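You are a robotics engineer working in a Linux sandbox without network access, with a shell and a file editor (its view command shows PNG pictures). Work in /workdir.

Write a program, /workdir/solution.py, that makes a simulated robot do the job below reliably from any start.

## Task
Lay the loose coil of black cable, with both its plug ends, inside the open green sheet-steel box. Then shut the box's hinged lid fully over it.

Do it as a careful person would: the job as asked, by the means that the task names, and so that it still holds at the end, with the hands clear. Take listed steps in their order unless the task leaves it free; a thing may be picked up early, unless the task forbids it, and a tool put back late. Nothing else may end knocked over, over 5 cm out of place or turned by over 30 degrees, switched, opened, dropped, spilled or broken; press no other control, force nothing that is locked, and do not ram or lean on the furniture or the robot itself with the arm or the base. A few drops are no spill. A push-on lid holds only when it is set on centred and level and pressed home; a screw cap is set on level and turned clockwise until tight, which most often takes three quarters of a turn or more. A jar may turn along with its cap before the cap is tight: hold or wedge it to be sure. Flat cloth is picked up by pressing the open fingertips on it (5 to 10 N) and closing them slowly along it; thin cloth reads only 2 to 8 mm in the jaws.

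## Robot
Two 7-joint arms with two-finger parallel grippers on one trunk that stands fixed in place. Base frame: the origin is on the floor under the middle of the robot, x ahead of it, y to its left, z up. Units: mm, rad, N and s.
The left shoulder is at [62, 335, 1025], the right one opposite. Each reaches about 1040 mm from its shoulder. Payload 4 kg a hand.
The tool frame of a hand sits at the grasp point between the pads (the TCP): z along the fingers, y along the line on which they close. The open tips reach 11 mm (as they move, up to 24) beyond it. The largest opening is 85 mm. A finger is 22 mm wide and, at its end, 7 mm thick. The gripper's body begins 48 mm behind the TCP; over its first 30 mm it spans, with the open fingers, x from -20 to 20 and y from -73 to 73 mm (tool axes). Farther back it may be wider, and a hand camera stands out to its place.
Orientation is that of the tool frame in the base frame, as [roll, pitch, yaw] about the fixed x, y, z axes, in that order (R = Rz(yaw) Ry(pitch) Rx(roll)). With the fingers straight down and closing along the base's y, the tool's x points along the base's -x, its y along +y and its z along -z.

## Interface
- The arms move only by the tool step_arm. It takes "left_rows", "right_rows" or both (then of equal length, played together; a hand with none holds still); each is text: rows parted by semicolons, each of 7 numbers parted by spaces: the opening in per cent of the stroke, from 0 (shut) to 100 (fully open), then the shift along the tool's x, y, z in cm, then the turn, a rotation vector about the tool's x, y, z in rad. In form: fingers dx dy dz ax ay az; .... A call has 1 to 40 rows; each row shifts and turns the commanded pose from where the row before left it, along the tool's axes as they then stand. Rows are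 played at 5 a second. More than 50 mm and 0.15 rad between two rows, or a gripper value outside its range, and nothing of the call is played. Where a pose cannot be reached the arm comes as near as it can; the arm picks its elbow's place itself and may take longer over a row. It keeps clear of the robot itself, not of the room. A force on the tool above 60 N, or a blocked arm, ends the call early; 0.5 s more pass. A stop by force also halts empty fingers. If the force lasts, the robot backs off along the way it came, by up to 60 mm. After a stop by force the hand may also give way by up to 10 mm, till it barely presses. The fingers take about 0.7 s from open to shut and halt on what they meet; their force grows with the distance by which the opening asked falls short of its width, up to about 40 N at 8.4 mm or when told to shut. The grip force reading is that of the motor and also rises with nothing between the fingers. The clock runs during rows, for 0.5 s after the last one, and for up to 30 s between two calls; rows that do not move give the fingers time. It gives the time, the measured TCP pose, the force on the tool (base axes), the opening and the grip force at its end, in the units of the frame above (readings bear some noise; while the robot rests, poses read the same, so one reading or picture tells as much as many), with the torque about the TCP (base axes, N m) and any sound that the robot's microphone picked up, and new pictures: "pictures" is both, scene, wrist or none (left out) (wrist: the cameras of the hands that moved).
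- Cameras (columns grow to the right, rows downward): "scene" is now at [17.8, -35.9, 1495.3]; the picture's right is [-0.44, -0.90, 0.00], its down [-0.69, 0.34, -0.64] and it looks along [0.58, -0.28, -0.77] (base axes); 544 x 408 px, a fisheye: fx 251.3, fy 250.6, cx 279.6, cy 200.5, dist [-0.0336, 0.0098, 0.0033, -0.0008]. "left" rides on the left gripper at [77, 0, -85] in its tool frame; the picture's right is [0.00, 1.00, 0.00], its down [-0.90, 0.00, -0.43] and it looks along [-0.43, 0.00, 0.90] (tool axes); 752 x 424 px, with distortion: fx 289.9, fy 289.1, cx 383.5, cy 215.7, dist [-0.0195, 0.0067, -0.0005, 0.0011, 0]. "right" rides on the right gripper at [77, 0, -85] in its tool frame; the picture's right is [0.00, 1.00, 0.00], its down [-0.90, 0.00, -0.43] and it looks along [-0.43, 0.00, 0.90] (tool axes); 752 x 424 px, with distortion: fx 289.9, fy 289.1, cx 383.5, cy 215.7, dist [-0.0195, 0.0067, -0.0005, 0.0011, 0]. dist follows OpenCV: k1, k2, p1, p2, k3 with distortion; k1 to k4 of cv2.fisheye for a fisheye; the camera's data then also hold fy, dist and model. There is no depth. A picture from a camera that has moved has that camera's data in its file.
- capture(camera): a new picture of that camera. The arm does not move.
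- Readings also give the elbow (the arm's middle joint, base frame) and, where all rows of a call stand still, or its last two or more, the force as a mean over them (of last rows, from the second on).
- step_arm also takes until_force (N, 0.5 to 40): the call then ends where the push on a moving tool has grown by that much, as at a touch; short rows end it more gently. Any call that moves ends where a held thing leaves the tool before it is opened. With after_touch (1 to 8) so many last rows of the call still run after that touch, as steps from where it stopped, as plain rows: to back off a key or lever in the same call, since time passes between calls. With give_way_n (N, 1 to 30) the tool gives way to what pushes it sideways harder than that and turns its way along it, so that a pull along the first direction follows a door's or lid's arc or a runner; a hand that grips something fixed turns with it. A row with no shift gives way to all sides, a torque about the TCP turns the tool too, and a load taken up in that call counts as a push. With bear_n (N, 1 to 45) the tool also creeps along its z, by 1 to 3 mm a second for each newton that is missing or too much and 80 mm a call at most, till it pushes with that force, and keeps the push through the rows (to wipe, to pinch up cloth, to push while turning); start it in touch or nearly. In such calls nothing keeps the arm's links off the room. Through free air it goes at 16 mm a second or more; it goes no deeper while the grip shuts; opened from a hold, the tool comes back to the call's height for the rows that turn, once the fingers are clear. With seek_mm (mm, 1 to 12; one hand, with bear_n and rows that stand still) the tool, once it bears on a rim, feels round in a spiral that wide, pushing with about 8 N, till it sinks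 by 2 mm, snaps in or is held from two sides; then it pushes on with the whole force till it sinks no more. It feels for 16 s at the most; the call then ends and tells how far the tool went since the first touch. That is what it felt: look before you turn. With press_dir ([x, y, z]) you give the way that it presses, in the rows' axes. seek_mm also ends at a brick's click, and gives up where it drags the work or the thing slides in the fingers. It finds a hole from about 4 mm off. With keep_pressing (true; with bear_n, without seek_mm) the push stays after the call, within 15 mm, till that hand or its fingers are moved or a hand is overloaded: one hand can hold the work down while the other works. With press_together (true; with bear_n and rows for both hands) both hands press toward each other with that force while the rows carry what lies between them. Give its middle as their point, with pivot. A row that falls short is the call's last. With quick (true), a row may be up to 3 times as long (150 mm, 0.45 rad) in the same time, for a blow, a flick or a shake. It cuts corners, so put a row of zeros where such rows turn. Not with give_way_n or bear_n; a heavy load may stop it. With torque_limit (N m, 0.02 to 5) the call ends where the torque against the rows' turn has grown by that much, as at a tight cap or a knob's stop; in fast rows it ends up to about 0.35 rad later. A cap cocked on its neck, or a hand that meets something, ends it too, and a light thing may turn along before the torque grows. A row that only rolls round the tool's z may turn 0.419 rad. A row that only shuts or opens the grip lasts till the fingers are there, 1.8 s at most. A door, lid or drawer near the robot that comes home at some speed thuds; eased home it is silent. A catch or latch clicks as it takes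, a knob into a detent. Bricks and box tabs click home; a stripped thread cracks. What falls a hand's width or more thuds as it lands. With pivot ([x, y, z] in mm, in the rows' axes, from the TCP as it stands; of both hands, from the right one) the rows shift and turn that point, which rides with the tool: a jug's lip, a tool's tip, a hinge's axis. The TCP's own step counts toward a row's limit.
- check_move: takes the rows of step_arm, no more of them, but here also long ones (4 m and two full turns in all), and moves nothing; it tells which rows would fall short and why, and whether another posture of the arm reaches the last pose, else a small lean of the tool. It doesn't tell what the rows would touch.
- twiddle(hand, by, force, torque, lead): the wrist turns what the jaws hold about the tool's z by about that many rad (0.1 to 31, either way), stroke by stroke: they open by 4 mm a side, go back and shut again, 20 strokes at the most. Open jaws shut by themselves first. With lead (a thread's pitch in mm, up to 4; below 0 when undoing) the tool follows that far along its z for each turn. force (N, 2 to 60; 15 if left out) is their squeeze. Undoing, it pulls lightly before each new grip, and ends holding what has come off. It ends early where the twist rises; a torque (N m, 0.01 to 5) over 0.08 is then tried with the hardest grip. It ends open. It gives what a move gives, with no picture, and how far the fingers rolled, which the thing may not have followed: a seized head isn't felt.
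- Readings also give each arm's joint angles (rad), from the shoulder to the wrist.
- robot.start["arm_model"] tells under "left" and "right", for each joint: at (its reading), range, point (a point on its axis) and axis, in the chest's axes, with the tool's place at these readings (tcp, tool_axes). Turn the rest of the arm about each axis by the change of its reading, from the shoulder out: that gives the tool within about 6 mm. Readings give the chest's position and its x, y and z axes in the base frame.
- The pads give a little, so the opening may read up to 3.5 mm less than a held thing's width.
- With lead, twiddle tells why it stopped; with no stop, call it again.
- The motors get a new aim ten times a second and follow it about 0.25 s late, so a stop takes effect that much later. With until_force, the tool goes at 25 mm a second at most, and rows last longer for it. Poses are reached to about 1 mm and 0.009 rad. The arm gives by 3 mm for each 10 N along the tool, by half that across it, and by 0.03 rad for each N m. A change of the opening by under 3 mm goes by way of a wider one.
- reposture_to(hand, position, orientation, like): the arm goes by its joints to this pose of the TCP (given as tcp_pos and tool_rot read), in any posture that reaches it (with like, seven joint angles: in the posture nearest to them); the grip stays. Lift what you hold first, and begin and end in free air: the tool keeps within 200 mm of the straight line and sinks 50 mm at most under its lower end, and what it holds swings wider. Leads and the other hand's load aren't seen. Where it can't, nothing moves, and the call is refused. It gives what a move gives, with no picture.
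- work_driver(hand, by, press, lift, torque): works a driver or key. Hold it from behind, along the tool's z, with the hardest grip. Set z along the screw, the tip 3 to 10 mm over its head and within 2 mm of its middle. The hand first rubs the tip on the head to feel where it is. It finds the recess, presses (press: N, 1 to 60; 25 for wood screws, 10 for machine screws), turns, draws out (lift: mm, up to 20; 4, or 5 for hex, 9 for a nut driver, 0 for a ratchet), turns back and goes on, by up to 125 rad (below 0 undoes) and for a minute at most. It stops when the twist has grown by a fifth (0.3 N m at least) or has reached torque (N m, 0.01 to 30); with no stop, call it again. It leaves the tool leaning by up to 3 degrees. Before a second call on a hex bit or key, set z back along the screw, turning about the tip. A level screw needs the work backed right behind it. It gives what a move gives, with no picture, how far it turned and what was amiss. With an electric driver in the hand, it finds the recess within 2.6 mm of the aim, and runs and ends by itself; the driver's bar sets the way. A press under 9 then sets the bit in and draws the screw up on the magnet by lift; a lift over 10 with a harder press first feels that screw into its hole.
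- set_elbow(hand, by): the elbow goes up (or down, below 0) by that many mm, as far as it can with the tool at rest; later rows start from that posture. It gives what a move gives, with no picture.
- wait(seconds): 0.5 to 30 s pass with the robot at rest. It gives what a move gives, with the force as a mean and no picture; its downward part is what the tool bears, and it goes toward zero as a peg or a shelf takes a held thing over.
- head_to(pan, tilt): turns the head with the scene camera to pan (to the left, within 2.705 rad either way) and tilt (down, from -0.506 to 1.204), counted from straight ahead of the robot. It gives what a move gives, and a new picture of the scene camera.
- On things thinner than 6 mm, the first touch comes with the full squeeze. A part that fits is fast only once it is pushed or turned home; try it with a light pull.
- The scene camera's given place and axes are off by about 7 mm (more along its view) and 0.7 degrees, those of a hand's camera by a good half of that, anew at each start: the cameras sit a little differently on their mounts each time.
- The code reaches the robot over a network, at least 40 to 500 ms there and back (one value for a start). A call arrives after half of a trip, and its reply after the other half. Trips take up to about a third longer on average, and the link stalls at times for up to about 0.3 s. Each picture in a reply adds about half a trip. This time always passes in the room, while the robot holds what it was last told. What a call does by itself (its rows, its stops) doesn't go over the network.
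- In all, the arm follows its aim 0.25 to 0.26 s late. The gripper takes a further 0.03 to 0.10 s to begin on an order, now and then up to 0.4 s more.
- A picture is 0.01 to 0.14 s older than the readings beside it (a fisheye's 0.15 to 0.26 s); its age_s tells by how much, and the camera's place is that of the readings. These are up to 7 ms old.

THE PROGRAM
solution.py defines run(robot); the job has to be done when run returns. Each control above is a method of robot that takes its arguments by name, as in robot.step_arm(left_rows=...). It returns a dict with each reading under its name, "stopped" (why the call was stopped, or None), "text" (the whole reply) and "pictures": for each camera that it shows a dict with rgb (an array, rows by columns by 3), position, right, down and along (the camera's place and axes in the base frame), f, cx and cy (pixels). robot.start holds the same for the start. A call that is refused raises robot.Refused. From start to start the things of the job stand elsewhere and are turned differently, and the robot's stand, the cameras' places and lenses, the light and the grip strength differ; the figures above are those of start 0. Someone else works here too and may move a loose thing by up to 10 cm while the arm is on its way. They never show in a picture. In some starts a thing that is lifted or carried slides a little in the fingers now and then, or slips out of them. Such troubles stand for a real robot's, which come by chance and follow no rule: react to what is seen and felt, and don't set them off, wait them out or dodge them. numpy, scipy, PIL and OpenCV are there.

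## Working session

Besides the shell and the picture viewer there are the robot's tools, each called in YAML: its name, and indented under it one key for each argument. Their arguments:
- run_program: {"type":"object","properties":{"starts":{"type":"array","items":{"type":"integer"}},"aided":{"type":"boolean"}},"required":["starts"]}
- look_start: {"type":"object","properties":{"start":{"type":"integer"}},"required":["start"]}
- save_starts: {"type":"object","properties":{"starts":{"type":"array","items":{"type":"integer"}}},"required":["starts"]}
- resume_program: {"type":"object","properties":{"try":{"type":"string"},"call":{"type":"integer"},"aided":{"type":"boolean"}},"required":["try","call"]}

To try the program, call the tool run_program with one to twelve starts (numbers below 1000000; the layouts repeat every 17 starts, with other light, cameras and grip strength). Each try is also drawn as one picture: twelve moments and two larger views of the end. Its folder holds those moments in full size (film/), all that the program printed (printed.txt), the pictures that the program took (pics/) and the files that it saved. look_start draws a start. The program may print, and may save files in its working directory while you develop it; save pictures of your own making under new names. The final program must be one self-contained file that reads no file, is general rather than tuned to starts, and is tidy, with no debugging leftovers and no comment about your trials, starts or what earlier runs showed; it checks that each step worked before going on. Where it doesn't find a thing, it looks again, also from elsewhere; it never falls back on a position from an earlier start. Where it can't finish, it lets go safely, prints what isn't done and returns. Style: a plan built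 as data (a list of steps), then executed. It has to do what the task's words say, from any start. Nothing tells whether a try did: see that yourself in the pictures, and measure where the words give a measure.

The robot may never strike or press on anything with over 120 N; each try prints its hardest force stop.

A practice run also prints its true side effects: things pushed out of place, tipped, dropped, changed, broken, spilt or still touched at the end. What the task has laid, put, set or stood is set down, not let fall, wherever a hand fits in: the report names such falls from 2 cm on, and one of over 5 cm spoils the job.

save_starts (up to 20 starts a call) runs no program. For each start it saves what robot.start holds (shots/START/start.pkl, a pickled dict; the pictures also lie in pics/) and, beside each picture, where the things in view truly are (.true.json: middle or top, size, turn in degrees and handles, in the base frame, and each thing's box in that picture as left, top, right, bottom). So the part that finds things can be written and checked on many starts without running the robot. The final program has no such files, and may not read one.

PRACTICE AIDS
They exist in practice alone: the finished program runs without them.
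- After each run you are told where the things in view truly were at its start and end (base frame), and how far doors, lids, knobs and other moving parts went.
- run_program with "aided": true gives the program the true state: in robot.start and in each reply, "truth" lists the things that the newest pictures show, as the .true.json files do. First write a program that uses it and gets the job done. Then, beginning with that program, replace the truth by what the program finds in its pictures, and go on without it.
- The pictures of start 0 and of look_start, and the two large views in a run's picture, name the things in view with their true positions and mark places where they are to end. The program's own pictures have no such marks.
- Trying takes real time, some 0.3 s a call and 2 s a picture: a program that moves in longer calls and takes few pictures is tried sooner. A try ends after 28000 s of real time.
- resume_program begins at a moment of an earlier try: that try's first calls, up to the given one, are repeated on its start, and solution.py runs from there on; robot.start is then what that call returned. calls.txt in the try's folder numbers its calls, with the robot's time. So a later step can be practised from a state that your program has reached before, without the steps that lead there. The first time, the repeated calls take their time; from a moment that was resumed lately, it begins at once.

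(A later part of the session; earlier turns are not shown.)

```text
 32   84.3 take_handle l [692.7, 175.1, 1120.4] w85.0 F[-0.6, 0.9, 0.3] q[-0.3  0.8 -0.1  1.6  1.4 -1.4 -2.5]  
 33   86.0 take_handle l [693.2, 173.9, 947.0] w50.3 F[-0.3, 0.1, 0.1] q[-0.3  1.1 -0.1  1.6  1.4 -1.5 -2.2]  
 34        take_handle PIC left ([705.0, -96.0, 791.0], -20.0, 0) ([693.0, -85.0, 817.0], -45.0) 105.0
 35   87.3 take_handle l [727.1, 102.9, 955.9] w50.3 F[0.3, 0.5, -1.3] q[-0.2  1.1 -0.2  1.5  1.3 -1.4 -2.3]  
 36        take_handle PIC left ([705.0, -96.0, 791.0], -20.0, 0) ([693.0, -85.0, 817.0], -45.0) 105.0
 37   92.0 take_handle l [760.0, 31.5, 959.1] w50.3 F[0.3, 0.3, -0.2] q[-0.1  1.2 -0.2  1.4  1.2 -1.3 -2.3]  
 38   94.0 take_handle l [760.6, 31.8, 960.9] w8.0 F[0.9, 0.3, 2.0] q[-0.1  1.2 -0.2  1.4  1.2 -1.3 -2.3]  
 39   96.9 ease_lid_down l [711.2, -17.6, 975.7] w8.0 F[2.2, -0.1, 3.3] q[ 0.1  1.  -0.1  1.6  1.1 -1.1 -1.8]  
 40   99.9 ease_lid_down l [668.9, -61.7, 951.3] w8.0 F[-0.9, 1.0, -0.4] q[ 0.3  0.8  0.   1.8  0.9 -0.9 -1.1]  
 41  102.9 ease_lid_down l [637.4, -91.4, 895.5] w8.0 F[0.1, 2.3, -1.1] q[ 0.7  0.9  0.3  1.9  0.4 -0.9 -0.4]  
 42  107.6 ease_lid_down l [637.5, -93.3, 885.7] w8.0 F[0.1, 0.4, 0.1] q[ 0.7  0.9  0.3  1.9  0.4 -1.  -0.4] stopped in row 21 (left hand): the force on the tool changed by as much as was asked 
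 43  109.2 ease_lid_down l [637.5, -93.6, 885.2] w32.4 F[-0.4, 0.7, -0.5] q[ 0.7  0.9  0.3  1.9  0.4 -1.  -0.3]  
 44  110.9 ease_lid_down l [587.8, -41.4, 982.0] w32.4 F[0.1, -0.6, 0.1] q[ 0.7  0.6  0.3  2.1  0.5 -0.9 -0.4]  
 45        check_lid PIC left ([706.0, -97.0, 791.0], -20.0, 0) ([694.0, -86.0, 817.0], -45.0) -0.0
 46        check_lid PIC scene ([706.0, -97.0, 791.0], -20.0, 0) ([694.0, -86.0, 817.0], -45.0) -0.0
 47  112.9 clear_hands l [586.3, -42.9, 1119.3] w32.4 F[-0.5, -0.1, -0.1] q[ 0.6  0.3  0.2  2.   0.8 -0.5 -0.7]  
 48  119.9 clear_hands l [373.4, 499.6, 1140.8] w32.4 F[-1.2, -0.8, 0.0] q[-0.4  0.1  0.1  1.4 -0.   1.6 -0.4]  
The cable lies in the box and the lid is shut.

start 10: the program ran to its end; ended at 138 s after 59 calls; force stops 0; side effects: none; picture: runs/009_start10/film.png
truly, at the start (base frame, mm): coiled cable middle [578.0, 75.0, 787.0], turned 128.0 degrees; steel battery box top [693.0, -156.0, 783.0], turned -45.0 degrees; battery box lid middle [759.0, -89.0, 927.0], turned to 105.0 degrees (shut 0.0, open 105.0); steel battery box middle [693.0, -156.0, 817.0], turned -45.0 degrees
truly, at the end (base frame, mm): battery box lid middle [691.0, -158.0, 859.0], turned to -0.0 degrees (shut 0.0, open 105.0)
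truly, parts that move: battery box lid turns from 0 (shut) to 105 (open) degrees: 105 at the start, -0 to 105 on the way, -0 at the end; transmitter model wheel turns from 0 (shut) to 360 (open) degrees: -0 at the start, -0 to -0 on the way, -0 at the end; roll stick turns from 0 (shut) to 22 (open) degrees: -0 at the start, -0 to -0 on the way, -0 at the end
0.7  0.9 -0.6  1.4 -2.4]  
 39   77.6 check_cable r [693.2, -155.5, 966.1] w85.3 F[0.2, -0.2, 0.3] q[ 0.4  1.   0.7  0.6 -0.6  1.6 -2.4]  
 40        check_cable PIC right ([706.0, -171.0, 791.0], -49.0, 0) ([693.0, -156.0, 817.0], -45.0) 105.0
 41   79.9 take_handle r [567.0, -189.5, 1121.6] w85.3 F[-0.7, -0.2, -0.3] q[ 0.6  0.6  0.7  0.9 -0.4  1.8 -2.4]  
 42   83.5 take_handle r [373.6, -500.3, 1140.4] w85.3 F[0.2, 0.1, -0.3] q[-0.5  0.1  0.   1.5 -0.   1.6 -2.4]  
 43   99.2 take_handle l [692.3, 104.2, 1120.2] w85.2 F[-0.9, 0.1, 0.6] q[-0.1  0.8 -0.   1.6  1.3 -1.4 -2.5]  
 44  101.0 take_handle l [693.6, 102.1, 947.3] w50.4 F[0.6, -0.2, -0.2] q[-0.1  1.1 -0.1  1.6  1.3 -1.5 -2.2]  
 45        take_handle PIC left ([706.0, -171.0, 791.0], -49.0, 0) ([693.0, -156.0, 817.0], -45.0) 105.0
 46  102.6 take_handle l [726.0, 33.1, 953.8] w50.4 F[0.6, 0.1, -0.9] q[-0.   1.1 -0.1  1.5  1.2 -1.4 -2.2]  
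 47        take_handle PIC left ([706.0, -171.0, 791.0], -49.0, 0) ([693.0, -156.0, 817.0], -45.0) 105.0
 48  107.7 take_handle l [760.8, -40.4, 961.7] w50.4 F[-0.3, -0.4, -0.7] q[ 0.1  1.2 -0.1  1.3  1.1 -1.2 -2.3]  
 49  110.3 take_handle l [760.6, -40.2, 961.3] w8.2 F[-0.1, -1.0, -0.1] q[ 0.1  1.2 -0.1  1.3  1.1 -1.2 -2.3]  
 50  113.4 ease_lid_down l [713.9, -88.2, 977.6] w8.2 F[0.1, 0.6, -3.8] q[ 0.3  1.  -0.   1.5  1.  -1.1 -1.8]  
 51  116.4 ease_lid_down l [667.4, -134.0, 952.2] w8.2 F[1.5, 1.3, -4.1] q[ 0.5  0.9  0.1  1.7  0.8 -0.9 -1.2]  
 52  119.5 ease_lid_down l [638.5, -162.7, 893.5] w8.2 F[-0.9, -1.1, -0.8] q[ 0.9  0.9  0.4  1.8  0.4 -0.9 -0.6]  
 53  124.6 ease_lid_down l [637.1, -163.7, 885.1] w8.2 F[1.6, -0.4, -0.7] q[ 1.   1.   0.5  1.8  0.3 -0.9 -0.5] stopped in row 22 (left hand): the force on the tool changed by as much as was asked ['heard: thud']
 54  126.4 ease_lid_down l [637.1, -163.6, 885.0] w32.8 F[0.0, 0.3, -0.4] q[ 1.   1.   0.5  1.8  0.3 -0.9 -0.5]  
 55  128.9 ease_lid_down l [589.2, -116.4, 978.9] w32.8 F[0.1, -0.4, 0.0] q[ 1.   0.7  0.5  2.   0.4 -0.8 -0.5]  
 56        check_lid PIC left ([705.0, -171.0, 791.0], -49.0, 0) ([693.0, -156.0, 817.0], -45.0) -0.0
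 57        check_lid PIC scene ([705.0, -171.0, 791.0], -49.0, 0) ([693.0, -156.0, 817.0], -45.0) -0.0
 58  131.2 clear_hands l [588.2, -114.1, 1121.6] w32.8 F[0.1, 0.0, 0.3] q[ 0.9  0.4  0.4  1.9  0.7 -0.4 -0.7]  
 59  137.8 clear_hands l [374.4, 499.3, 1139.8] w32.8 F[0.7, -0.8, -0.9] q[-0.5  0.1  0.   1.5  0.   1.6 -0.5]  
The cable lies in the box and the lid is shut.

start 11: the program ran to its end; ended at 250 s after 129 calls; force stops 0; side effects: none; picture: runs/009_start11/film.png
truly, at the start (base frame, mm): coiled cable middle [620.0, 109.0, 787.0], turned 18.0 degrees; steel battery box top [693.0, -156.0, 783.0], turned -45.0 degrees; battery box lid middle [759.0, -89.0, 927.0], turned to 105.0 degrees (shut 0.0, open 105.0); steel battery box middle [693.0, -156.0, 817.0], turned -45.0 degrees
truly, at the end (base frame, mm): battery box lid middle [693.0, -159.0, 859.0], turned to -0.0 degrees (shut 0.0, open 105.0)
truly, parts that move: battery box lid turns from 0 (shut) to 105 (open) degrees: 105 at the start, -0 to 105 on the way, -0 at the end; transmitter model wheel turns from 0 (shut) to 360 (open) degrees: -0 at the start, -0 to -0 on the way, -0 at the end; roll stick turns from 0 (shut) to 22 (open) degrees: -0 at the start, -0 to -0 on the way, -0 at the end; beeper switch turns from -16 (shut) to 16 (open) degrees: -16 at the start, -16 to -16 on the way, -16 at the end
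0.1, -1.2] q[ 0.5  1.1  1.   0.7 -0.8  1.6 -2.3]  
109  193.5 check_cable r [693.5, -155.3, 965.6] w84.6 F[0.6, 0.2, 0.6] q[ 0.5  1.   1.   0.6 -0.8  1.7 -2.3]  
110        check_cable PIC right ([678.0, -144.0, 791.0], 140.0, 0) ([693.0, -156.0, 817.0], -45.0) 105.0
111  196.0 take_handle r [566.7, -191.7, 1120.2] w84.6 F[-0.3, 0.7, -0.7] q[ 0.7  0.7  1.2  0.9 -0.6  1.8 -2.2]  
112  199.9 take_handle r [374.1, -500.2, 1140.5] w84.6 F[-0.2, 0.3, 0.8] q[-0.5  0.1  0.   1.4 -0.   1.6 -2.3]  
113  212.9 take_handle l [692.1, 104.1, 1120.2] w85.4 F[1.4, 0.0, -0.5] q[-0.1  0.8 -0.1  1.6  1.3 -1.4 -2.5]  
114  214.8 take_handle l [693.8, 102.9, 945.0] w50.4 F[0.8, 0.1, 0.9] q[-0.1  1.1 -0.   1.6  1.2 -1.5 -2.2]  
115        take_handle PIC left ([678.0, -144.0, 791.0], 140.0, 0) ([693.0, -156.0, 817.0], -45.0) 105.0
116  216.4 take_handle l [727.4, 30.7, 957.3] w50.4 F[0.1, 0.5, 0.7] q[-0.   1.1 -0.1  1.5  1.2 -1.4 -2.2]  
117        take_handle PIC left ([678.0, -144.0, 791.0], 140.0, 0) ([693.0, -156.0, 817.0], -45.0) 105.0
118  221.4 take_handle l [758.7, -37.4, 960.2] w50.4 F[-1.3, -0.1, -0.1] q[ 0.1  1.2 -0.1  1.3  1.1 -1.2 -2.3]  
119  223.3 take_handle l [759.1, -37.1, 960.9] w7.9 F[0.9, -0.4, 2.3] q[ 0.1  1.2 -0.1  1.3  1.1 -1.2 -2.3]  
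120  226.4 ease_lid_down l [712.8, -87.8, 975.7] w7.9 F[0.8, -0.3, -0.6] q[ 0.3  1.   0.   1.5  1.  -1.1 -1.8]  
121  229.5 ease_lid_down l [667.4, -134.9, 952.4] w7.9 F[1.1, 0.2, -2.2] q[ 0.5  0.9  0.2  1.7  0.8 -0.9 -1.2]  
122  232.6 ease_lid_down l [639.1, -162.1, 895.0] w7.9 F[-1.0, 0.0, 0.1] q[ 0.9  0.9  0.4  1.8  0.4 -0.9 -0.6]  
123  237.0 ease_lid_down l [636.2, -163.2, 885.6] w7.9 F[0.1, 0.2, 1.1] q[ 1.   1.   0.5  1.8  0.3 -0.9 -0.5] stopped in row 18 (left hand): the force on the tool changed by as much as was asked 
124  239.5 ease_lid_down l [636.2, -163.2, 885.7] w32.2 F[-0.1, -1.2, -0.1] q[ 1.   1.   0.5  1.8  0.3 -0.9 -0.5]  
125  241.2 ease_lid_down l [587.7, -114.0, 978.9] w32.2 F[0.2, 0.1, 1.0] q[ 1.   0.7  0.5  2.   0.4 -0.8 -0.5]  
126        check_lid PIC left ([679.0, -146.0, 791.0], 140.0, 0) ([694.0, -158.0, 817.0], -45.0) -0.0
127        check_lid PIC scene ([679.0, -146.0, 791.0], 140.0, 0) ([694.0, -158.0, 817.0], -45.0) -0.0
128  243.7 clear_hands l [587.1, -114.8, 1121.4] w32.2 F[0.1, -0.7, 0.0] q[ 0.9  0.4  0.4  1.9  0.7 -0.4 -0.7]  
129  250.2 clear_hands l [374.0, 500.1, 1140.0] w32.2 F[0.1, -0.5, 0.4] q[-0.4  0.1  0.1  1.5 -0.   1.6 -0.5]  
The cable lies in the box and the lid is shut.

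start 12: the program ran to its end; ended at 126 s after 48 calls; force stops 0; side effects: none; picture: runs/009_start12/film.png
truly, at the start (base frame, mm): coiled cable middle [580.0, 90.0, 787.0], turned 16.0 degrees; steel battery box top [693.0, -85.0, 783.0], turned -45.0 degrees; battery box lid middle [759.0, -19.0, 927.0], turned to 105.0 degrees (shut 0.0, open 105.0)
truly, at the end (base frame, mm): battery box lid middle [692.0, -87.0, 859.0], turned to -0.0 degrees (shut 0.0, open 105.0)
truly, parts that move: battery box lid turns from 0 (shut) to 105 (open) degrees: 105 at the start, 0 to 105 on the way, -0 at the end; transmitter model wheel turns from 0 (shut) to 360 (open) degrees: -0 at the start, -0 to -0 on the way, -0 at the end; pitch stick turns from 0 (shut) to 24 (open) degrees: -0.1 at the start, -0.1 to -0.1 on the way, -0.1 at the end; roll stick turns from 0 (shut) to 22 (open) degrees: -0 at the start, -0 to -0 on the way, -0 at the end; throttle stick turns from -24 (shut) to 24 (open) degrees: -24 at the start, -24 to -24 on the way, -24 at the end; yaw stick turns from 0 (shut) to 22 (open) degrees: -0 at the start, -0 to -0 on the way, -0 at the end
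w31.8 F[-0.2, 0.3, 0.3] q[ 0.5  1.1  0.8  0.5 -0.7  1.6 -2.5]  
 28   69.2 check_cable r [694.2, -84.9, 967.4] w85.5 F[-0.7, 0.1, 0.5] q[ 0.5  1.1  0.8  0.3 -0.7  1.8 -2.6]  
 29        check_cable PIC right ([680.0, -74.0, 791.0], 136.0, 0) ([693.0, -85.0, 817.0], -45.0) 105.0
 30   71.5 take_handle r [552.5, -140.1, 1120.3] w85.5 F[-0.1, -0.1, -0.1] q[ 0.8  0.6  0.9  0.9 -0.5  1.8 -2.4]  
 31   75.4 take_handle r [373.5, -500.7, 1140.7] w85.5 F[0.0, 0.4, -0.9] q[-0.5  0.1  0.1  1.4 -0.   1.6 -2.6]  
 32   91.2 take_handle l [692.6, 174.8, 1120.1] w85.0 F[1.0, -0.5, 0.3] q[-0.3  0.8 -0.1  1.6  1.4 -1.4 -2.5]  
 33   93.0 take_handle l [689.6, 174.8, 947.1] w50.3 F[-0.6, 0.7, -0.8] q[-0.3  1.1 -0.1  1.6  1.4 -1.5 -2.2]  
 34        take_handle PIC left ([680.0, -74.0, 791.0], 136.0, 0) ([693.0, -85.0, 817.0], -45.0) 105.0
 35   94.3 take_handle l [728.2, 101.4, 954.3] w50.3 F[0.7, 0.4, -0.2] q[-0.2  1.1 -0.2  1.5  1.3 -1.4 -2.3]  
 36        take_handle PIC left ([680.0, -74.0, 791.0], 136.0, 0) ([693.0, -85.0, 817.0], -45.0) 105.0
 37   99.1 take_handle l [762.5, 33.5, 960.9] w50.3 F[0.0, 0.1, 0.0] q[-0.1  1.2 -0.2  1.4  1.2 -1.3 -2.3]  
 38  101.0 take_handle l [762.5, 33.6, 960.1] w8.1 F[0.3, -0.5, -0.9] q[-0.1  1.2 -0.2  1.3  1.2 -1.3 -2.3]  
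 39  104.0 ease_lid_down l [713.5, -17.1, 976.4] w8.1 F[0.2, 1.0, -2.7] q[ 0.1  1.  -0.1  1.6  1.2 -1.1 -1.8]  
 40  107.0 ease_lid_down l [667.3, -63.1, 953.5] w8.1 F[-0.9, 1.0, -0.7] q[ 0.3  0.8  0.   1.8  0.9 -0.9 -1.1]  
 41  110.0 ease_lid_down l [639.8, -90.9, 894.3] w8.1 F[-1.3, 0.4, 0.5] q[ 0.7  0.9  0.3  1.9  0.5 -1.  -0.5]  
 42  114.0 ease_lid_down l [637.0, -92.9, 888.2] w8.1 F[0.9, 0.2, -0.3] q[ 0.7  0.9  0.3  1.9  0.4 -1.  -0.4] stopped in row 17 (left hand): the force on the tool changed by as much as was asked 
 43  115.6 ease_lid_down l [636.6, -93.1, 888.0] w32.5 F[-0.9, 0.7, 0.5] q[ 0.7  0.9  0.3  1.9  0.4 -1.  -0.4]  
 44  117.2 ease_lid_down l [587.7, -42.5, 982.0] w32.5 F[0.1, 0.8, 0.4] q[ 0.7  0.6  0.3  2.1  0.5 -0.9 -0.4]  
 45        check_lid PIC left ([680.0, -75.0, 791.0], 136.0, 0) ([693.0, -85.0, 817.0], -45.0) -0.0
 46        check_lid PIC scene ([680.0, -75.0, 791.0], 136.0, 0) ([693.0, -85.0, 817.0], -45.0) -0.0
 47  119.2 clear_hands l [588.4, -44.5, 1120.8] w32.5 F[-0.3, -0.1, 0.3] q[ 0.7  0.3  0.2  2.   0.8 -0.5 -0.7]  
 48  126.0 clear_hands l [373.7, 499.7, 1140.8] w32.5 F[-0.3, -0.1, -0.4] q[-0.4  0.1  0.1  1.5 -0.   1.6 -0.4]  
The cable lies in the box and the lid is shut.

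start 13: the program ran to its end; ended at 164 s after 62 calls; force stops 0; side effects: none; picture: runs/009_start13/film.png
truly, at the start (base frame, mm): coiled cable middle [435.0, 46.0, 787.0], turned -45.0 degrees; steel battery box top [693.0, -85.0, 783.0], turned -45.0 degrees; battery box lid middle [759.0, -19.0, 927.0], turned to 105.0 degrees (shut 0.0, open 105.0); steel battery box middle [693.0, -85.0, 817.0], turned -45.0 degrees
truly, at the end (base frame, mm): battery box lid middle [692.0, -88.0, 859.0], turned to -0.0 degrees (shut 0.0, open 105.0)
truly, parts that move: battery box lid turns from 0 (shut) to 105 (open) degrees: 105 at the start, -0 to 105 on the way, -0 at the end; beeper switch turns from -16 (shut) to 16 (open) degrees: -16 at the start, -16 to -16 on the way, -16 at the end; transmitter model wheel turns from 0 (shut) to 360 (open) degrees: -0 at the start, -0 to -0 on the way, -0 at the end; roll stick turns from 0 (shut) to 22 (open) degrees: -0 at the start, -0 to -0 on the way, -0 at the end; arm switch turns from -16 (shut) to 16 (open) degrees: -16 at the start, -16 to -16 on the way, -16 at the end; throttle stick turns from -24 (shut) to 24 (open) degrees: -24 at the start, -24 to -24 on the way, -24 at the end; yaw stick turns from 0 (shut) to 22 (open) degrees: -0 at the start, -0 to -0 on the way, -0 at the end
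32.2 F[0.1, -0.2, -0.4] q[ 0.4  1.1  0.2  0.6 -0.2  1.5 -2.4]  
 42  104.1 check_cable r [691.6, -85.8, 965.5] w85.0 F[-0.5, -0.6, 0.3] q[ 0.4  1.1  0.2  0.4 -0.2  1.7 -2.7]  
 43        check_cable PIC right ([679.0, -77.0, 791.0], 97.0, 0) ([693.0, -85.0, 817.0], -45.0) 105.0
 44  106.5 take_handle r [555.1, -139.2, 1120.9] w85.0 F[0.4, 0.0, 0.7] q[ 0.5  0.6  0.3  0.9 -0.1  1.7 -2.6]  
 45  109.7 take_handle r [373.5, -500.2, 1140.5] w85.0 F[-0.1, 0.1, 0.6] q[-0.5  0.1  0.   1.5 -0.   1.6 -2.7]  
 46  126.1 take_handle l [692.1, 174.7, 1120.3] w85.2 F[-0.3, -0.9, -0.6] q[-0.3  0.8 -0.1  1.6  1.4 -1.4 -2.5]  
 47  127.9 take_handle l [692.8, 173.8, 948.1] w50.5 F[-0.3, -0.1, 0.3] q[-0.3  1.1 -0.1  1.6  1.4 -1.5 -2.2]  
 48        take_handle PIC left ([679.0, -77.0, 791.0], 97.0, 0) ([693.0, -85.0, 817.0], -45.0) 105.0
 49  129.3 take_handle l [727.9, 103.0, 952.9] w50.5 F[-0.7, -0.3, 0.2] q[-0.2  1.1 -0.1  1.5  1.3 -1.4 -2.3]  
 50        take_handle PIC left ([679.0, -77.0, 791.0], 97.0, 0) ([693.0, -85.0, 817.0], -45.0) 105.0
 51  134.0 take_handle l [760.0, 31.4, 963.0] w50.5 F[-0.7, -0.5, -0.3] q[-0.1  1.2 -0.2  1.4  1.2 -1.3 -2.3]  
 52  136.7 take_handle l [760.4, 32.4, 961.9] w8.0 F[0.3, -0.9, 0.2] q[-0.1  1.2 -0.2  1.4  1.2 -1.3 -2.3]  
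 53  140.5 ease_lid_down l [712.6, -18.1, 978.2] w8.0 F[1.1, 1.3, -4.2] q[ 0.1  1.  -0.1  1.6  1.2 -1.1 -1.8]  
 54  143.4 ease_lid_down l [667.7, -63.0, 951.1] w8.0 F[0.6, 1.5, -2.4] q[ 0.3  0.8  0.   1.8  0.9 -0.9 -1.1]  
 55  146.4 ease_lid_down l [638.3, -90.9, 894.9] w8.0 F[-0.3, -1.3, -0.8] q[ 0.7  0.9  0.3  1.9  0.4 -1.  -0.4]  
 56  151.3 ease_lid_down l [637.3, -93.0, 884.8] w8.0 F[-0.1, -1.1, -0.9] q[ 0.7  0.9  0.3  1.9  0.4 -1.  -0.4] stopped in row 21 (left hand): the force on the tool changed by as much as was asked 
 57  153.2 ease_lid_down l [637.2, -93.1, 884.7] w32.2 F[0.0, 0.3, -0.4] q[ 0.7  0.9  0.3  1.9  0.3 -1.  -0.3]  
 58  155.5 ease_lid_down l [588.5, -42.8, 979.4] w32.2 F[0.5, -0.3, -0.3] q[ 0.7  0.6  0.3  2.1  0.5 -0.9 -0.4]  
 59        check_lid PIC left ([679.0, -78.0, 791.0], 97.0, 0) ([694.0, -86.0, 817.0], -45.0) -0.0
 60        check_lid PIC scene ([679.0, -78.0, 791.0], 97.0, 0) ([694.0, -86.0, 817.0], -45.0) -0.0
 61  157.5 clear_hands l [589.0, -43.6, 1121.3] w32.2 F[0.5, 0.2, 0.8] q[ 0.6  0.3  0.2  2.   0.8 -0.5 -0.7]  
 62  164.2 clear_hands l [373.9, 499.7, 1140.8] w32.2 F[0.2, -0.2, -0.6] q[-0.4  0.1  0.1  1.4 -0.   1.6 -0.4]  
The cable lies in the box and the lid is shut.

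start 14: the program crashed; ended at 79 s after 38 calls; force stops 0; side effects: none; picture: runs/009_start14/film.png
truly, at the start (base frame, mm): coiled cable middle [519.0, 119.0, 787.0], turned -151.0 degrees; steel battery box top [728.0, -120.0, 783.0], turned -45.0 degrees; battery box lid middle [794.0, -54.0, 927.0], turned to 105.0 degrees (shut 0.0, open 105.0)
truly, at the end (base frame, mm): coiled cable middle [741.0, -136.0, 791.0], turned -5.0 degrees; steel battery box top [728.0, -120.0, 783.0], turned -45.0 degrees; battery box lid middle [794.0, -54.0, 927.0], turned to 105.0 degrees (shut 0.0, open 105.0); steel battery box middle [728.0, -120.0, 817.0], turned -45.0 degrees; orange left-turning propeller middle [831.0, 54.0, 783.0], turned -126.0 degrees; orange right-turning propeller middle [921.0, -57.0, 783.0], turned -89.0 degrees; capacitor middle [1006.0, -127.0, 790.0], turned -125.0 degrees; green left-turning propeller middle [959.0, 52.0, 783.0], turned -163.0 degrees; spare battery connector middle [1037.0, -99.0, 784.0], turned 176.0 degrees; purple battery plug middle [1053.0, -79.0, 784.0], turned 141.0 degrees; purple standoff middle [1067.0, -70.0, 783.0], turned 135.0 degrees; battery lead middle [1087.0, -131.0, 790.0]; battery lead middle [1092.0, -126.0, 790.0]; white parts tray middle [850.0, 247.0, 797.0], turned 137.0 degrees; green right-turning propeller middle [1085.0, 43.0, 783.0], turned 160.0 degrees
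truly, parts that move: battery box lid turns from 0 (shut) to 105 (open) degrees: 105 at the start, 105 to 105 on the way, 105 at the end; beeper switch turns from -16 (shut) to 16 (open) degrees: -16 at the start, -16 to -16 on the way, -16 at the end
 r [533.4, 186.3, 802.3] w42.4 F[0.3, 0.1, 1.5] q[ 0.8  1.2  0.   0.6 -0.   1.4  0.7] stopped in row 9 (right hand): the force on the tool changed by as much as was asked 
 27   55.4 pinch_cable r [534.5, 186.0, 804.1] w42.4 F[-0.4, -1.0, -0.2] q[ 0.8  1.2  0.   0.6 -0.   1.4  0.7]  
 28   57.1 pinch_cable r [534.5, 186.1, 804.2] w13.6 F[0.2, 0.7, 0.6] q[ 0.8  1.2  0.   0.6 -0.   1.4  0.7]  
 29        pinch_cable PIC right ([487.0, 182.0, 787.0], -160.0, 0) ([728.0, -120.0, 817.0], -45.0) 105.0
 30   58.5 carry_cable r [534.0, 186.8, 829.7] w13.6 F[-0.7, 0.6, -0.7] q[ 0.8  1.2  0.   0.5 -0.   1.4  0.7]  
 31        carry_cable PIC right ([487.0, 182.0, 812.0], -160.0, 0) ([728.0, -120.0, 817.0], -45.0) 105.0
 32   67.2 carry_cable r [551.9, 22.7, 901.6] w13.0 F[-0.9, 0.5, -0.6] q[ 1.   0.9  0.8  1.1 -0.6  1.4 -2.4]  
 33        carry_cable PIC right ([596.0, 7.0, 884.0], -5.0, 0) ([728.0, -120.0, 817.0], -45.0) 105.0
 34   70.3 carry_cable r [692.1, -120.8, 900.6] w13.0 F[0.4, -0.1, 0.6] q[ 0.5  1.1  0.8  0.7 -0.6  1.5 -2.2]  
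 35        carry_cable PIC right ([737.0, -137.0, 883.0], -5.0, 0) ([728.0, -120.0, 817.0], -45.0) 105.0
 36   76.2 set_cable_down r [696.1, -120.2, 808.0] w13.0 F[-0.4, -0.1, 0.4] q[ 0.6  1.2  0.7  0.8 -0.7  1.3 -2.1] stopped in row 26 (right hand): the force on the tool changed by as much as was asked 
 37   77.8 set_cable_down r [696.0, -121.2, 808.2] w32.4 F[0.1, -0.2, 0.3] q[ 0.6  1.1  0.7  0.8 -0.7  1.3 -2.1]  
 38   79.2 set_cable_down r [695.0, -122.3, 903.5] w32.4 F[-0.3, -0.1, -0.5] q[ 0.5  1.1  0.8  0.7 -0.6  1.5 -2.2]  
Traceback (most recent call last):
  File "solution.py", line 801, in run
    try: _run(robot)
         ~~~~^^^^^^^
  File "solution.py", line 766, in run
    step.action(job)
    ~~~~~~~~~~~^^^^^
  File "solution.py", line 701, in check_cable
    self.box = fit_box(self.box, [view])
               ~~~~~~~^^^^^^^^^^^^^^^^^^
  File "solution.py", line 202, in fit_box
    t=_thing(views,'steel battery box','centre') or _thing(views,'steel battery box','top'); l=_thing(views,'battery box lid','now')
      ~~~~~~^^^^^^^^^^^^^^^^^^^^^^^^^^^^^^^^^^^^
  File "solution.py", line 197, in _thing
    for t in v.truth or []:
             ^^^^^^^
AttributeError: 'NoneType' object has no attribute 'truth'

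start 15: the program ran to its end; ended at 171 s after 64 calls; force stops 0; side effects: none; picture: runs/009_start15/film.png
truly, at the start (base frame, mm): coiled cable middle [369.0, 168.0, 787.0], turned 7.0 degrees; steel battery box top [693.0, -85.0, 783.0], turned -45.0 degrees; battery box lid middle [759.0, -19.0, 927.0], turned to 105.0 degrees (shut 0.0, open 105.0)
truly, at the end (base frame, mm): battery box lid middle [692.0, -87.0, 859.0], turned to -0.0 degrees (shut 0.0, open 105.0)
truly, parts that move: battery box lid turns from 0 (shut) to 105 (open) degrees: 105 at the start, -0 to 105 on the way, -0 at the end
-0.7, 0.3] q[ 0.5  1.   0.4  0.7 -0.4  1.5 -2.6]  
 44  109.4 check_cable r [693.8, -84.5, 965.9] w84.8 F[0.1, 0.1, -1.2] q[ 0.4  1.1  0.4  0.3 -0.4  1.8 -2.6]  
 45        check_cable PIC right ([707.0, -99.0, 791.0], -45.0, 0) ([693.0, -85.0, 817.0], -45.0) 105.0
 46  112.2 take_handle r [552.7, -140.2, 1119.2] w84.8 F[0.0, 0.2, -0.4] q[ 0.6  0.6  0.5  0.9 -0.2  1.7 -2.6]  
 47  115.8 take_handle r [373.2, -500.2, 1140.7] w84.8 F[-0.6, -0.7, 0.0] q[-0.4  0.1  0.1  1.5 -0.   1.6 -2.6]  
 48  131.8 take_handle l [691.8, 175.0, 1120.0] w85.1 F[-0.7, -0.2, -0.1] q[-0.3  0.8 -0.1  1.6  1.4 -1.4 -2.5]  
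 49  133.7 take_handle l [692.0, 173.7, 947.1] w50.2 F[-0.5, 0.2, 1.4] q[-0.3  1.1 -0.1  1.6  1.4 -1.5 -2.2]  
 50        take_handle PIC left ([707.0, -99.0, 791.0], -45.0, 0) ([693.0, -85.0, 817.0], -45.0) 105.0
 51  135.5 take_handle l [726.2, 103.2, 955.8] w50.2 F[0.2, -0.6, 0.1] q[-0.2  1.1 -0.2  1.5  1.3 -1.4 -2.3]  
 52        take_handle PIC left ([707.0, -99.0, 791.0], -45.0, 0) ([693.0, -85.0, 817.0], -45.0) 105.0
 53  140.7 take_handle l [761.0, 31.9, 959.1] w50.2 F[0.4, -1.4, -0.2] q[-0.1  1.2 -0.2  1.4  1.2 -1.3 -2.3]  
 54  142.6 take_handle l [761.6, 32.2, 960.7] w7.7 F[0.9, 0.6, 3.1] q[-0.1  1.2 -0.2  1.4  1.2 -1.3 -2.3]  
 55  145.8 ease_lid_down l [711.7, -17.3, 975.9] w7.7 F[0.9, 1.2, 2.7] q[ 0.1  1.  -0.1  1.6  1.2 -1.1 -1.8]  
 56  149.0 ease_lid_down l [668.6, -62.0, 951.1] w7.7 F[-1.1, 0.4, 0.3] q[ 0.3  0.8  0.   1.8  0.9 -0.9 -1.1]  
 57  152.1 ease_lid_down l [637.8, -92.3, 894.0] w7.7 F[-0.9, 1.4, -0.2] q[ 0.7  0.9  0.3  1.9  0.4 -0.9 -0.4]  
 58  157.1 ease_lid_down l [637.8, -92.4, 886.5] w7.7 F[-0.1, 0.1, 1.2] q[ 0.7  0.9  0.3  1.9  0.4 -1.  -0.4] stopped in row 21 (left hand): the force on the tool changed by as much as was asked ['heard: thud']
 59  159.0 ease_lid_down l [637.8, -92.5, 886.6] w32.4 F[0.5, 0.3, 0.0] q[ 0.7  0.9  0.3  1.9  0.4 -1.  -0.4]  
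 60  160.8 ease_lid_down l [587.4, -40.7, 980.1] w32.4 F[-0.3, 0.3, 0.1] q[ 0.7  0.6  0.3  2.1  0.5 -0.9 -0.4]  
 61        check_lid PIC left ([708.0, -100.0, 791.0], -46.0, 0) ([694.0, -86.0, 817.0], -45.0) -0.0
 62        check_lid PIC scene ([708.0, -100.0, 791.0], -46.0, 0) ([694.0, -86.0, 817.0], -45.0) -0.0
 63  163.5 clear_hands l [587.8, -43.8, 1120.3] w32.4 F[0.0, -0.3, 0.2] q[ 0.7  0.3  0.2  2.   0.8 -0.5 -0.7]  
 64  170.8 clear_hands l [373.8, 500.4, 1140.3] w32.4 F[0.2, -0.4, 0.4] q[-0.4  0.1  0.1  1.4 -0.   1.6 -0.4]  
The cable lies in the box and the lid is shut.

start 16: the program ran to its end; ended at 132 s after 56 calls; force stops 0; side effects: none; picture: runs/009_start16/film.png
truly, at the start (base frame, mm): coiled cable middle [448.0, -3.0, 787.0], turned -54.0 degrees; steel battery box top [658.0, -120.0, 783.0], turned -45.0 degrees; battery box lid middle [724.0, -54.0, 927.0], turned to 105.0 degrees (shut 0.0, open 105.0)
truly, at the end (base frame, mm): battery box lid middle [655.0, -122.0, 859.0], turned to -0.0 degrees (shut 0.0, open 105.0)
truly, parts that move: battery box lid turns from 0 (shut) to 105 (open) degrees: 105 at the start, -0 to 105 on the way, -0 at the end; transmitter model wheel turns from 0 (shut) to 360 (open) degrees: -0 at the start, -0 to -0 on the way, -0 at the end; roll stick turns from 0 (shut) to 22 (open) degrees: -0 at the start, -0 to -0 on the way, -0 at the end; throttle stick turns from -24 (shut) to 24 (open) degrees: -24 at the start, -24 to -24 on the way, -24 at the end; yaw stick turns from 0 (shut) to 22 (open) degrees: -0 at the start, -0 to -0 on the way, -0 at the end
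 0.4  0.9  0.3  0.8 -0.2  1.4 -2.5]  
 36   72.2 check_cable r [656.3, -120.5, 965.6] w85.5 F[0.7, 0.2, 0.4] q[ 0.4  0.9  0.3  0.8 -0.2  1.5 -2.6]  
 37        check_cable PIC right ([645.0, -106.0, 791.0], 135.0, 0) ([658.0, -120.0, 817.0], -45.0) 105.0
 38   74.8 take_handle r [552.6, -157.8, 1121.1] w85.5 F[-0.4, -0.1, 0.0] q[ 0.5  0.5  0.3  0.9 -0.2  1.7 -2.6]  
 39   78.1 take_handle r [373.8, -499.9, 1140.7] w85.5 F[0.0, 0.2, 0.6] q[-0.5  0.1  0.   1.5 -0.   1.6 -2.6]  
 40   93.2 take_handle l [657.7, 139.3, 1119.9] w85.5 F[0.8, -0.5, 0.8] q[-0.3  0.7 -0.1  1.8  1.3 -1.4 -2.4]  
 41   95.1 take_handle l [656.7, 141.1, 946.3] w50.1 F[0.1, -0.2, -1.1] q[-0.3  1.1 -0.1  1.7  1.4 -1.5 -2.1]  
 42        take_handle PIC left ([645.0, -106.0, 791.0], 135.0, 0) ([658.0, -120.0, 817.0], -45.0) 105.0
 43   96.7 take_handle l [691.8, 67.2, 955.3] w50.1 F[-0.4, 1.0, 1.2] q[-0.1  1.1 -0.2  1.6  1.2 -1.4 -2.1]  
 44        take_handle PIC left ([645.0, -106.0, 791.0], 135.0, 0) ([658.0, -120.0, 817.0], -45.0) 105.0
 45  101.6 take_handle l [725.8, -3.9, 961.9] w50.1 F[-0.7, 0.0, -0.7] q[-0.   1.1 -0.2  1.5  1.1 -1.3 -2.2]  
 46  103.7 take_handle l [725.5, -3.9, 961.5] w8.0 F[-0.2, -0.4, 0.1] q[-0.   1.1 -0.2  1.5  1.1 -1.3 -2.2]  
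 47  107.5 ease_lid_down l [678.7, -53.1, 977.8] w8.0 F[1.3, 0.1, -3.9] q[ 0.2  0.9 -0.1  1.7  1.  -1.1 -1.7]  
 48  110.6 ease_lid_down l [630.8, -97.8, 952.1] w8.0 F[1.4, -1.1, -2.4] q[ 0.4  0.8  0.1  1.9  0.8 -0.9 -1.1]  
 49  113.7 ease_lid_down l [605.7, -125.9, 894.0] w8.0 F[-0.9, -0.4, 0.6] q[ 0.8  0.9  0.3  1.9  0.3 -1.  -0.4]  
 50  118.2 ease_lid_down l [601.2, -128.2, 885.9] w8.0 F[0.6, 0.7, -2.2] q[ 0.9  0.9  0.3  2.   0.3 -1.  -0.4] stopped in row 19 (left hand): the force on the tool changed by as much as was asked ['heard: thud']
 51  120.0 ease_lid_down l [601.2, -128.2, 885.8] w32.5 F[0.1, -0.1, 0.5] q[ 0.9  0.9  0.3  2.   0.2 -1.  -0.4]  
 52  121.8 ease_lid_down l [552.2, -75.6, 981.4] w32.5 F[0.3, 0.1, 1.6] q[ 0.9  0.6  0.4  2.2  0.4 -0.9 -0.3]  
 53        check_lid PIC left ([644.0, -106.0, 791.0], 135.0, 0) ([657.0, -120.0, 817.0], -45.0) -0.0
 54        check_lid PIC scene ([644.0, -106.0, 791.0], 135.0, 0) ([657.0, -120.0, 817.0], -45.0) -0.0
 55  125.0 clear_hands l [551.6, -77.6, 1118.8] w32.5 F[0.5, -0.6, -0.2] q[ 0.8  0.3  0.3  2.   0.6 -0.4 -0.5]  
 56  131.7 clear_hands l [373.6, 499.7, 1139.8] w32.5 F[-0.6, 0.4, 0.3] q[-0.5  0.1  0.   1.5 -0.   1.6 -0.3]  
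The cable lies in the box and the lid is shut.

start 17: the program ran to its end; ended at 129 s after 45 calls; force stops 0; side effects: none; picture: runs/009_start17/film.png
truly, at the start (base frame, mm): coiled cable middle [500.0, 92.0, 787.0], turned -135.0 degrees; steel battery box top [693.0, -156.0, 783.0], turned -45.0 degrees; battery box lid middle [759.0, -89.0, 927.0], turned to 105.0 degrees (shut 0.0, open 105.0); steel battery box middle [693.0, -156.0, 817.0], turned -45.0 degrees
truly, at the end (base frame, mm): battery box lid middle [693.0, -159.0, 859.0], turned to -0.0 degrees (shut 0.0, open 105.0)
truly, parts that move: battery box lid turns from 0 (shut) to 105 (open) degrees: 105 at the start, 0 to 105 on the way, -0 at the end; transmitter model wheel turns from 0 (shut) to 360 (open) degrees: -0 at the start, -0 to -0 on the way, -0 at the end; roll stick turns from 0 (shut) to 22 (open) degrees: -0 at the start, -0 to -0 on the way, -0 at the end; yaw stick turns from 0 (shut) to 22 (open) degrees: -0 at the start, -0 to -0 on the way, -0 at the end
 -0.6] q[ 0.3  0.9  0.2  0.9 -0.1  1.2 -2.5]  
 25   61.6 check_cable r [691.5, -157.0, 965.4] w84.9 F[0.4, -0.1, -1.1] q[ 0.3  0.9  0.2  0.6 -0.1  1.6 -2.6]  
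 26        check_cable PIC right ([680.0, -147.0, 791.0], 139.0, 0) ([693.0, -156.0, 817.0], -45.0) 105.0
 27   65.0 take_handle r [569.3, -188.4, 1118.9] w84.9 F[-0.1, 0.2, -0.6] q[ 0.4  0.5  0.2  0.9 -0.1  1.7 -2.6]  
 28   68.2 take_handle r [372.9, -500.0, 1140.1] w84.9 F[-0.3, 0.4, 0.4] q[-0.5  0.1  0.1  1.5 -0.   1.6 -2.6]  
 29   84.2 take_handle l [692.0, 103.6, 1120.4] w85.2 F[0.4, 0.3, -0.1] q[-0.1  0.8 -0.1  1.6  1.3 -1.4 -2.5]  
 30   86.5 take_handle l [693.6, 102.2, 945.6] w50.4 F[0.4, 0.3, -0.9] q[-0.1  1.1 -0.   1.6  1.2 -1.5 -2.2]  
 31        take_handle PIC left ([680.0, -147.0, 791.0], 139.0, 0) ([693.0, -156.0, 817.0], -45.0) 105.0
 32   89.5 take_handle l [727.3, 32.5, 953.8] w50.4 F[1.0, 0.3, 0.2] q[-0.   1.1 -0.1  1.5  1.2 -1.4 -2.2]  
 33        take_handle PIC left ([680.0, -147.0, 791.0], 139.0, 0) ([693.0, -156.0, 817.0], -45.0) 105.0
 34   95.3 take_handle l [761.3, -37.1, 962.6] w50.4 F[0.7, -0.4, 0.5] q[ 0.1  1.2 -0.1  1.3  1.1 -1.2 -2.3]  
 35   97.8 take_handle l [761.1, -37.0, 961.2] w8.0 F[-0.6, -0.3, -0.1] q[ 0.1  1.2 -0.1  1.3  1.1 -1.2 -2.3]  
 36  101.9 ease_lid_down l [712.1, -89.8, 978.6] w8.0 F[0.4, 1.8, -3.7] q[ 0.3  1.  -0.   1.5  1.  -1.1 -1.8]  
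 37  105.3 ease_lid_down l [666.8, -133.5, 951.9] w8.0 F[-3.5, 0.9, -0.6] q[ 0.5  0.9  0.2  1.7  0.8 -0.9 -1.2]  
 38  108.7 ease_lid_down l [639.3, -162.0, 893.2] w8.0 F[-1.2, 1.2, 0.9] q[ 0.9  0.9  0.4  1.8  0.4 -0.9 -0.6]  
 39  112.9 ease_lid_down l [637.5, -164.5, 887.2] w8.0 F[0.4, 0.2, -0.9] q[ 0.9  1.   0.5  1.8  0.3 -0.8 -0.5] stopped in row 16 (left hand): the force on the tool changed by as much as was asked 
 40  115.9 ease_lid_down l [638.4, -163.6, 887.5] w32.3 F[0.2, 0.6, -0.2] q[ 1.   1.   0.5  1.8  0.3 -0.9 -0.5]  
 41  118.1 ease_lid_down l [589.9, -112.4, 982.8] w32.3 F[-0.6, -0.4, 0.4] q[ 1.   0.7  0.5  2.   0.4 -0.8 -0.5]  
 42        check_lid PIC left ([682.0, -149.0, 791.0], 139.0, 0) ([694.0, -158.0, 817.0], -45.0) -0.0
 43        check_lid PIC scene ([682.0, -149.0, 791.0], 139.0, 0) ([694.0, -158.0, 817.0], -45.0) -0.0
 44  121.7 clear_hands l [587.7, -114.1, 1119.5] w32.3 F[0.6, -0.5, -0.6] q[ 0.9  0.4  0.4  1.9  0.7 -0.4 -0.7]  
 45  128.6 clear_hands l [373.4, 499.6, 1140.0] w32.3 F[0.5, 0.5, 0.1] q[-0.4  0.1  0.1  1.5 -0.   1.6 -0.5]  
The cable lies in the box and the lid is shut.
```

```bash
cd /workdir; for d in runs/008_* runs/009_*; do echo "== $d"; grep -B1 "^Could" $d/printed.txt | grep -v "^--" | sed -e 's/q\[[^]]*\]//' -e 's/F\[[^]]*\]//' | cut -c1-150; done; sed -e 's/q\[[^]]*\]//' -e 's/F\[[^]]*\]//' runs/009_start11/printed.txt | grep -E "PIC|Could" | head -50 | cut -c1-100
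```

```text
== runs/008_start2
 11   27.9 pinch_cable r [413.9, 141.8, 816.4] w41.4   stopped in row 5 (right hand): the force on the tool changed by as much as was asked 
Could not pinch the coil: a finger came down on something.
 27   76.5 carry_cable r [443.4, 80.3, 830.0] w0.0   stopped in row 14 (right hand): the held thing left the tool 
Could not carry the cable over the box: the right hand was stopped in row 14 (right hand): the held thing left the tool; the commanded pose is now the
== runs/008_start3
== runs/008_start4
 18   45.5 carry_cable l [455.3, 80.0, 894.5] w0.3   stopped in row 10 (left hand): the held thing left the tool 
Could not carry the cable over the box: the left hand was stopped in row 10 (left hand): the held thing left the tool; the commanded pose is now the m
== runs/008_start5
== runs/009_start10
 18        pinch_cable PIC right ([532.0, 141.0, 787.0], 127.0, 0) ([693.0, -156.0, 817.0], -45.0) 105.0
Could not pinch the coil: the cable is not in the fingers.
== runs/009_start11
 17        pinch_cable PIC right ([544.0, 62.0, 787.0], 22.0, 1) ([693.0, -156.0, 817.0], -45.0) 105.0
Could not pinch the coil: the cable is not in the fingers.
 39   76.2 set_cable_down r [500.8, 25.5, 902.8] w31.8    
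Could not set the cable down in the box: the cable has only been brought nearer.
 56   97.2 set_cable_down r [500.2, 28.6, 900.1] w32.3    
Could not set the cable down in the box: the cable has only been brought nearer.
 73  118.1 set_cable_down r [499.5, 29.2, 901.9] w32.0    
Could not set the cable down in the box: the cable has only been brought nearer.
 86  135.2 carry_cable r [528.3, 10.0, 903.3] w0.1    
Could not carry the cable over the box: the cable is not in the fingers.
 87  136.1 find_cable r [528.7, 10.1, 904.1] w0.1   stopped in row 1 (right hand): the held thing left the tool 
Could not find the cable: the right hand was stopped in row 1 (right hand): the held thing left the tool; the commanded pose is now the measured one.
== runs/009_start12
== runs/009_start13
 18   41.3 carry_cable r [600.5, 9.0, 875.9] w0.2   stopped in row 36 (right hand): the held thing left the tool 
Could not carry the cable over the box: the right hand was stopped in row 36 (right hand): the held thing left the tool; the commanded pose is now the
== runs/009_start14
 18        pinch_cable PIC right ([485.0, 183.0, 787.0], -161.0, 0) ([728.0, -120.0, 817.0], -45.0) 105.0
Could not pinch the coil: the cable is not in the fingers.
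== runs/009_start15
 19   39.5 carry_cable r [512.5, 94.2, 834.5] w0.0   stopped in row 14 (right hand): the held thing left the tool 
Could not carry the cable over the box: the right hand was stopped in row 14 (right hand): the held thing left the tool; the commanded pose is now the
== runs/009_start16
 15        pinch_cable PIC right ([519.0, 66.0, 787.0], -48.0, 0) ([658.0, -120.0, 817.0], -45.0) 105.0
Could not pinch the coil: the cable is not in the fingers.
== runs/009_start17
== runs/009_start6
== runs/009_start7
 17        pinch_cable PIC right ([350.0, 225.0, 787.0], 140.0, 0) ([622.0, -85.0, 783.0], -45.0) 105.0
Could not pinch the coil: the cable is not in the fingers.
 39   82.8 set_cable_down r [476.2, 93.0, 901.0] w31.8    
Could not set the cable down in the box: the cable has only been brought nearer.
== runs/009_start8
 15        pinch_cable PIC right ([438.0, 67.0, 787.0], 128.0, 0) ([622.0, -156.0, 817.0], -45.0) 105.0
Could not pinch the coil: the cable is not in the fingers.
== runs/009_start9
  1        find_box PIC scene ([620.0, 109.0, 787.0], 18.0, 0) ([693.0, -156.0, 817.0], -45.0) 105.0
  2        find_box PIC left ([620.0, 109.0, 787.0], 18.0, 0) ([693.0, -156.0, 817.0], -45.0) 105.0
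  3        find_box PIC right ([620.0, 109.0, 787.0], 18.0, 0) ([693.0, -156.0, 817.0], -45.0) 105.0
  7        find_box PIC right ([620.0, 109.0, 787.0], 18.0, 0) ([693.0, -156.0, 817.0], -45.0) 105.0
 11        reach_for_cable PIC right ([620.0, 109.0, 787.0], 18.0, 0) ([693.0, -156.0, 817.0], -45.0
 13        pinch_cable PIC right ([540.0, 61.0, 787.0], 23.0, 0) ([693.0, -156.0, 817.0], -45.0) 105
 17        pinch_cable PIC right ([544.0, 62.0, 787.0], 22.0, 1) ([693.0, -156.0, 817.0], -45.0) 105
Could not pinch the coil: the cable is not in the fingers.
 22        find_cable PIC left ([544.0, 62.0, 787.0], 22.0, 0) ([693.0, -156.0, 817.0], -45.0) 105.0
 26        reach_for_cable PIC right ([544.0, 62.0, 787.0], 22.0, 0) ([693.0, -156.0, 817.0], -45.0)
 28        pinch_cable PIC right ([544.0, 62.0, 787.0], 22.0, 0) ([693.0, -156.0, 817.0], -45.0) 105
 32        pinch_cable PIC right ([544.0, 60.0, 787.0], 19.0, 0) ([693.0, -156.0, 817.0], -45.0) 105
 34        carry_cable PIC right ([544.0, 60.0, 812.0], 19.0, 0) ([693.0, -156.0, 817.0], -45.0) 105
 36        carry_cable PIC right ([546.0, 44.0, 813.0], 19.0, 0) ([693.0, -156.0, 817.0], -45.0) 105
Could not set the cable down in the box: the cable has only been brought nearer.
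 41        find_cable PIC right ([548.0, 44.0, 787.0], 19.0, 0) ([693.0, -156.0, 817.0], -45.0) 105.
 43        reach_for_cable PIC right ([548.0, 44.0, 787.0], 19.0, 0) ([693.0, -156.0, 817.0], -45.0)
 45        pinch_cable PIC right ([548.0, 44.0, 787.0], 19.0, 0) ([693.0, -156.0, 817.0], -45.0) 105
 49        pinch_cable PIC right ([549.0, 44.0, 787.0], 19.0, 0) ([693.0, -156.0, 817.0], -45.0) 105
 51        carry_cable PIC right ([548.0, 44.0, 810.0], 19.0, 0) ([693.0, -156.0, 817.0], -45.0) 105
 53        carry_cable PIC right ([548.0, 46.0, 813.0], 19.0, 0) ([693.0, -156.0, 817.0], -45.0) 105
Could not set the cable down in the box: the cable has only been brought nearer.
 58        find_cable PIC right ([547.0, 44.0, 787.0], 19.0, 0) ([693.0, -156.0, 817.0], -45.0) 105.
 60        reach_for_cable PIC right ([547.0, 44.0, 787.0], 19.0, 0) ([693.0, -156.0, 817.0], -45.0)
 62        pinch_cable PIC right ([547.0, 44.0, 787.0], 19.0, 0) ([693.0, -156.0, 817.0], -45.0) 105
 66        pinch_cable PIC right ([547.0, 44.0, 787.0], 19.0, 0) ([693.0, -156.0, 817.0], -45.0) 105
 68        carry_cable PIC right ([548.0, 43.0, 813.0], 19.0, 0) ([693.0, -156.0, 817.0], -45.0) 105
 70        carry_cable PIC right ([547.0, 47.0, 811.0], 19.0, 0) ([693.0, -156.0, 817.0], -45.0) 105
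Could not set the cable down in the box: the cable has only been brought nearer.
 75        find_cable PIC right ([548.0, 45.0, 787.0], 19.0, 0) ([693.0, -156.0, 817.0], -45.0) 105.
 77        reach_for_cable PIC right ([548.0, 45.0, 787.0], 19.0, 0) ([693.0, -156.0, 817.0], -45.0)
 79        pinch_cable PIC right ([548.0, 45.0, 787.0], 19.0, 0) ([693.0, -156.0, 817.0], -45.0) 105
 83        pinch_cable PIC right ([547.0, 45.0, 787.0], 19.0, 0) ([693.0, -156.0, 817.0], -45.0) 105
 85        carry_cable PIC right ([545.0, 46.0, 811.0], 19.0, 0) ([693.0, -156.0, 817.0], -45.0) 105
Could not carry the cable over the box: the cable is not in the fingers.
Could not find the cable: the right hand was stopped in row 1 (right hand): the held thing left the 
 91        find_cable PIC right ([555.0, -19.0, 787.0], -42.0, 0) ([693.0, -156.0, 817.0], -45.0) 10
 93        reach_for_cable PIC right ([555.0, -19.0, 787.0], -42.0, 0) ([693.0, -156.0, 817.0], -45.
 95        pinch_cable PIC right ([555.0, -19.0, 787.0], -42.0, 0) ([693.0, -156.0, 817.0], -45.0) 1
 99        pinch_cable PIC right ([555.0, -18.0, 787.0], -41.0, 0) ([693.0, -156.0, 817.0], -45.0) 1
101        carry_cable PIC right ([554.0, -18.0, 813.0], -41.0, 0) ([693.0, -156.0, 817.0], -45.0) 1
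103        carry_cable PIC right ([571.0, -36.0, 879.0], 140.0, 1) ([693.0, -156.0, 817.0], -45.0) 1
105        carry_cable PIC right ([679.0, -143.0, 881.0], 139.0, 1) ([693.0, -156.0, 817.0], -45.0) 
110        check_cable PIC right ([678.0, -144.0, 791.0], 140.0, 0) ([693.0, -156.0, 817.0], -45.0) 
115        take_handle PIC left ([678.0, -144.0, 791.0], 140.0, 0) ([693.0, -156.0, 817.0], -45.0) 1
117        take_handle PIC left ([678.0, -144.0, 791.0], 140.0, 0) ([693.0, -156.0, 817.0], -45.0) 1
126        check_lid PIC left ([679.0, -146.0, 791.0], 140.0, 0) ([694.0, -158.0, 817.0], -45.0) -0.
127        check_lid PIC scene ([679.0, -146.0, 791.0], 140.0, 0) ([694.0, -158.0, 817.0], -45.0) -0
```

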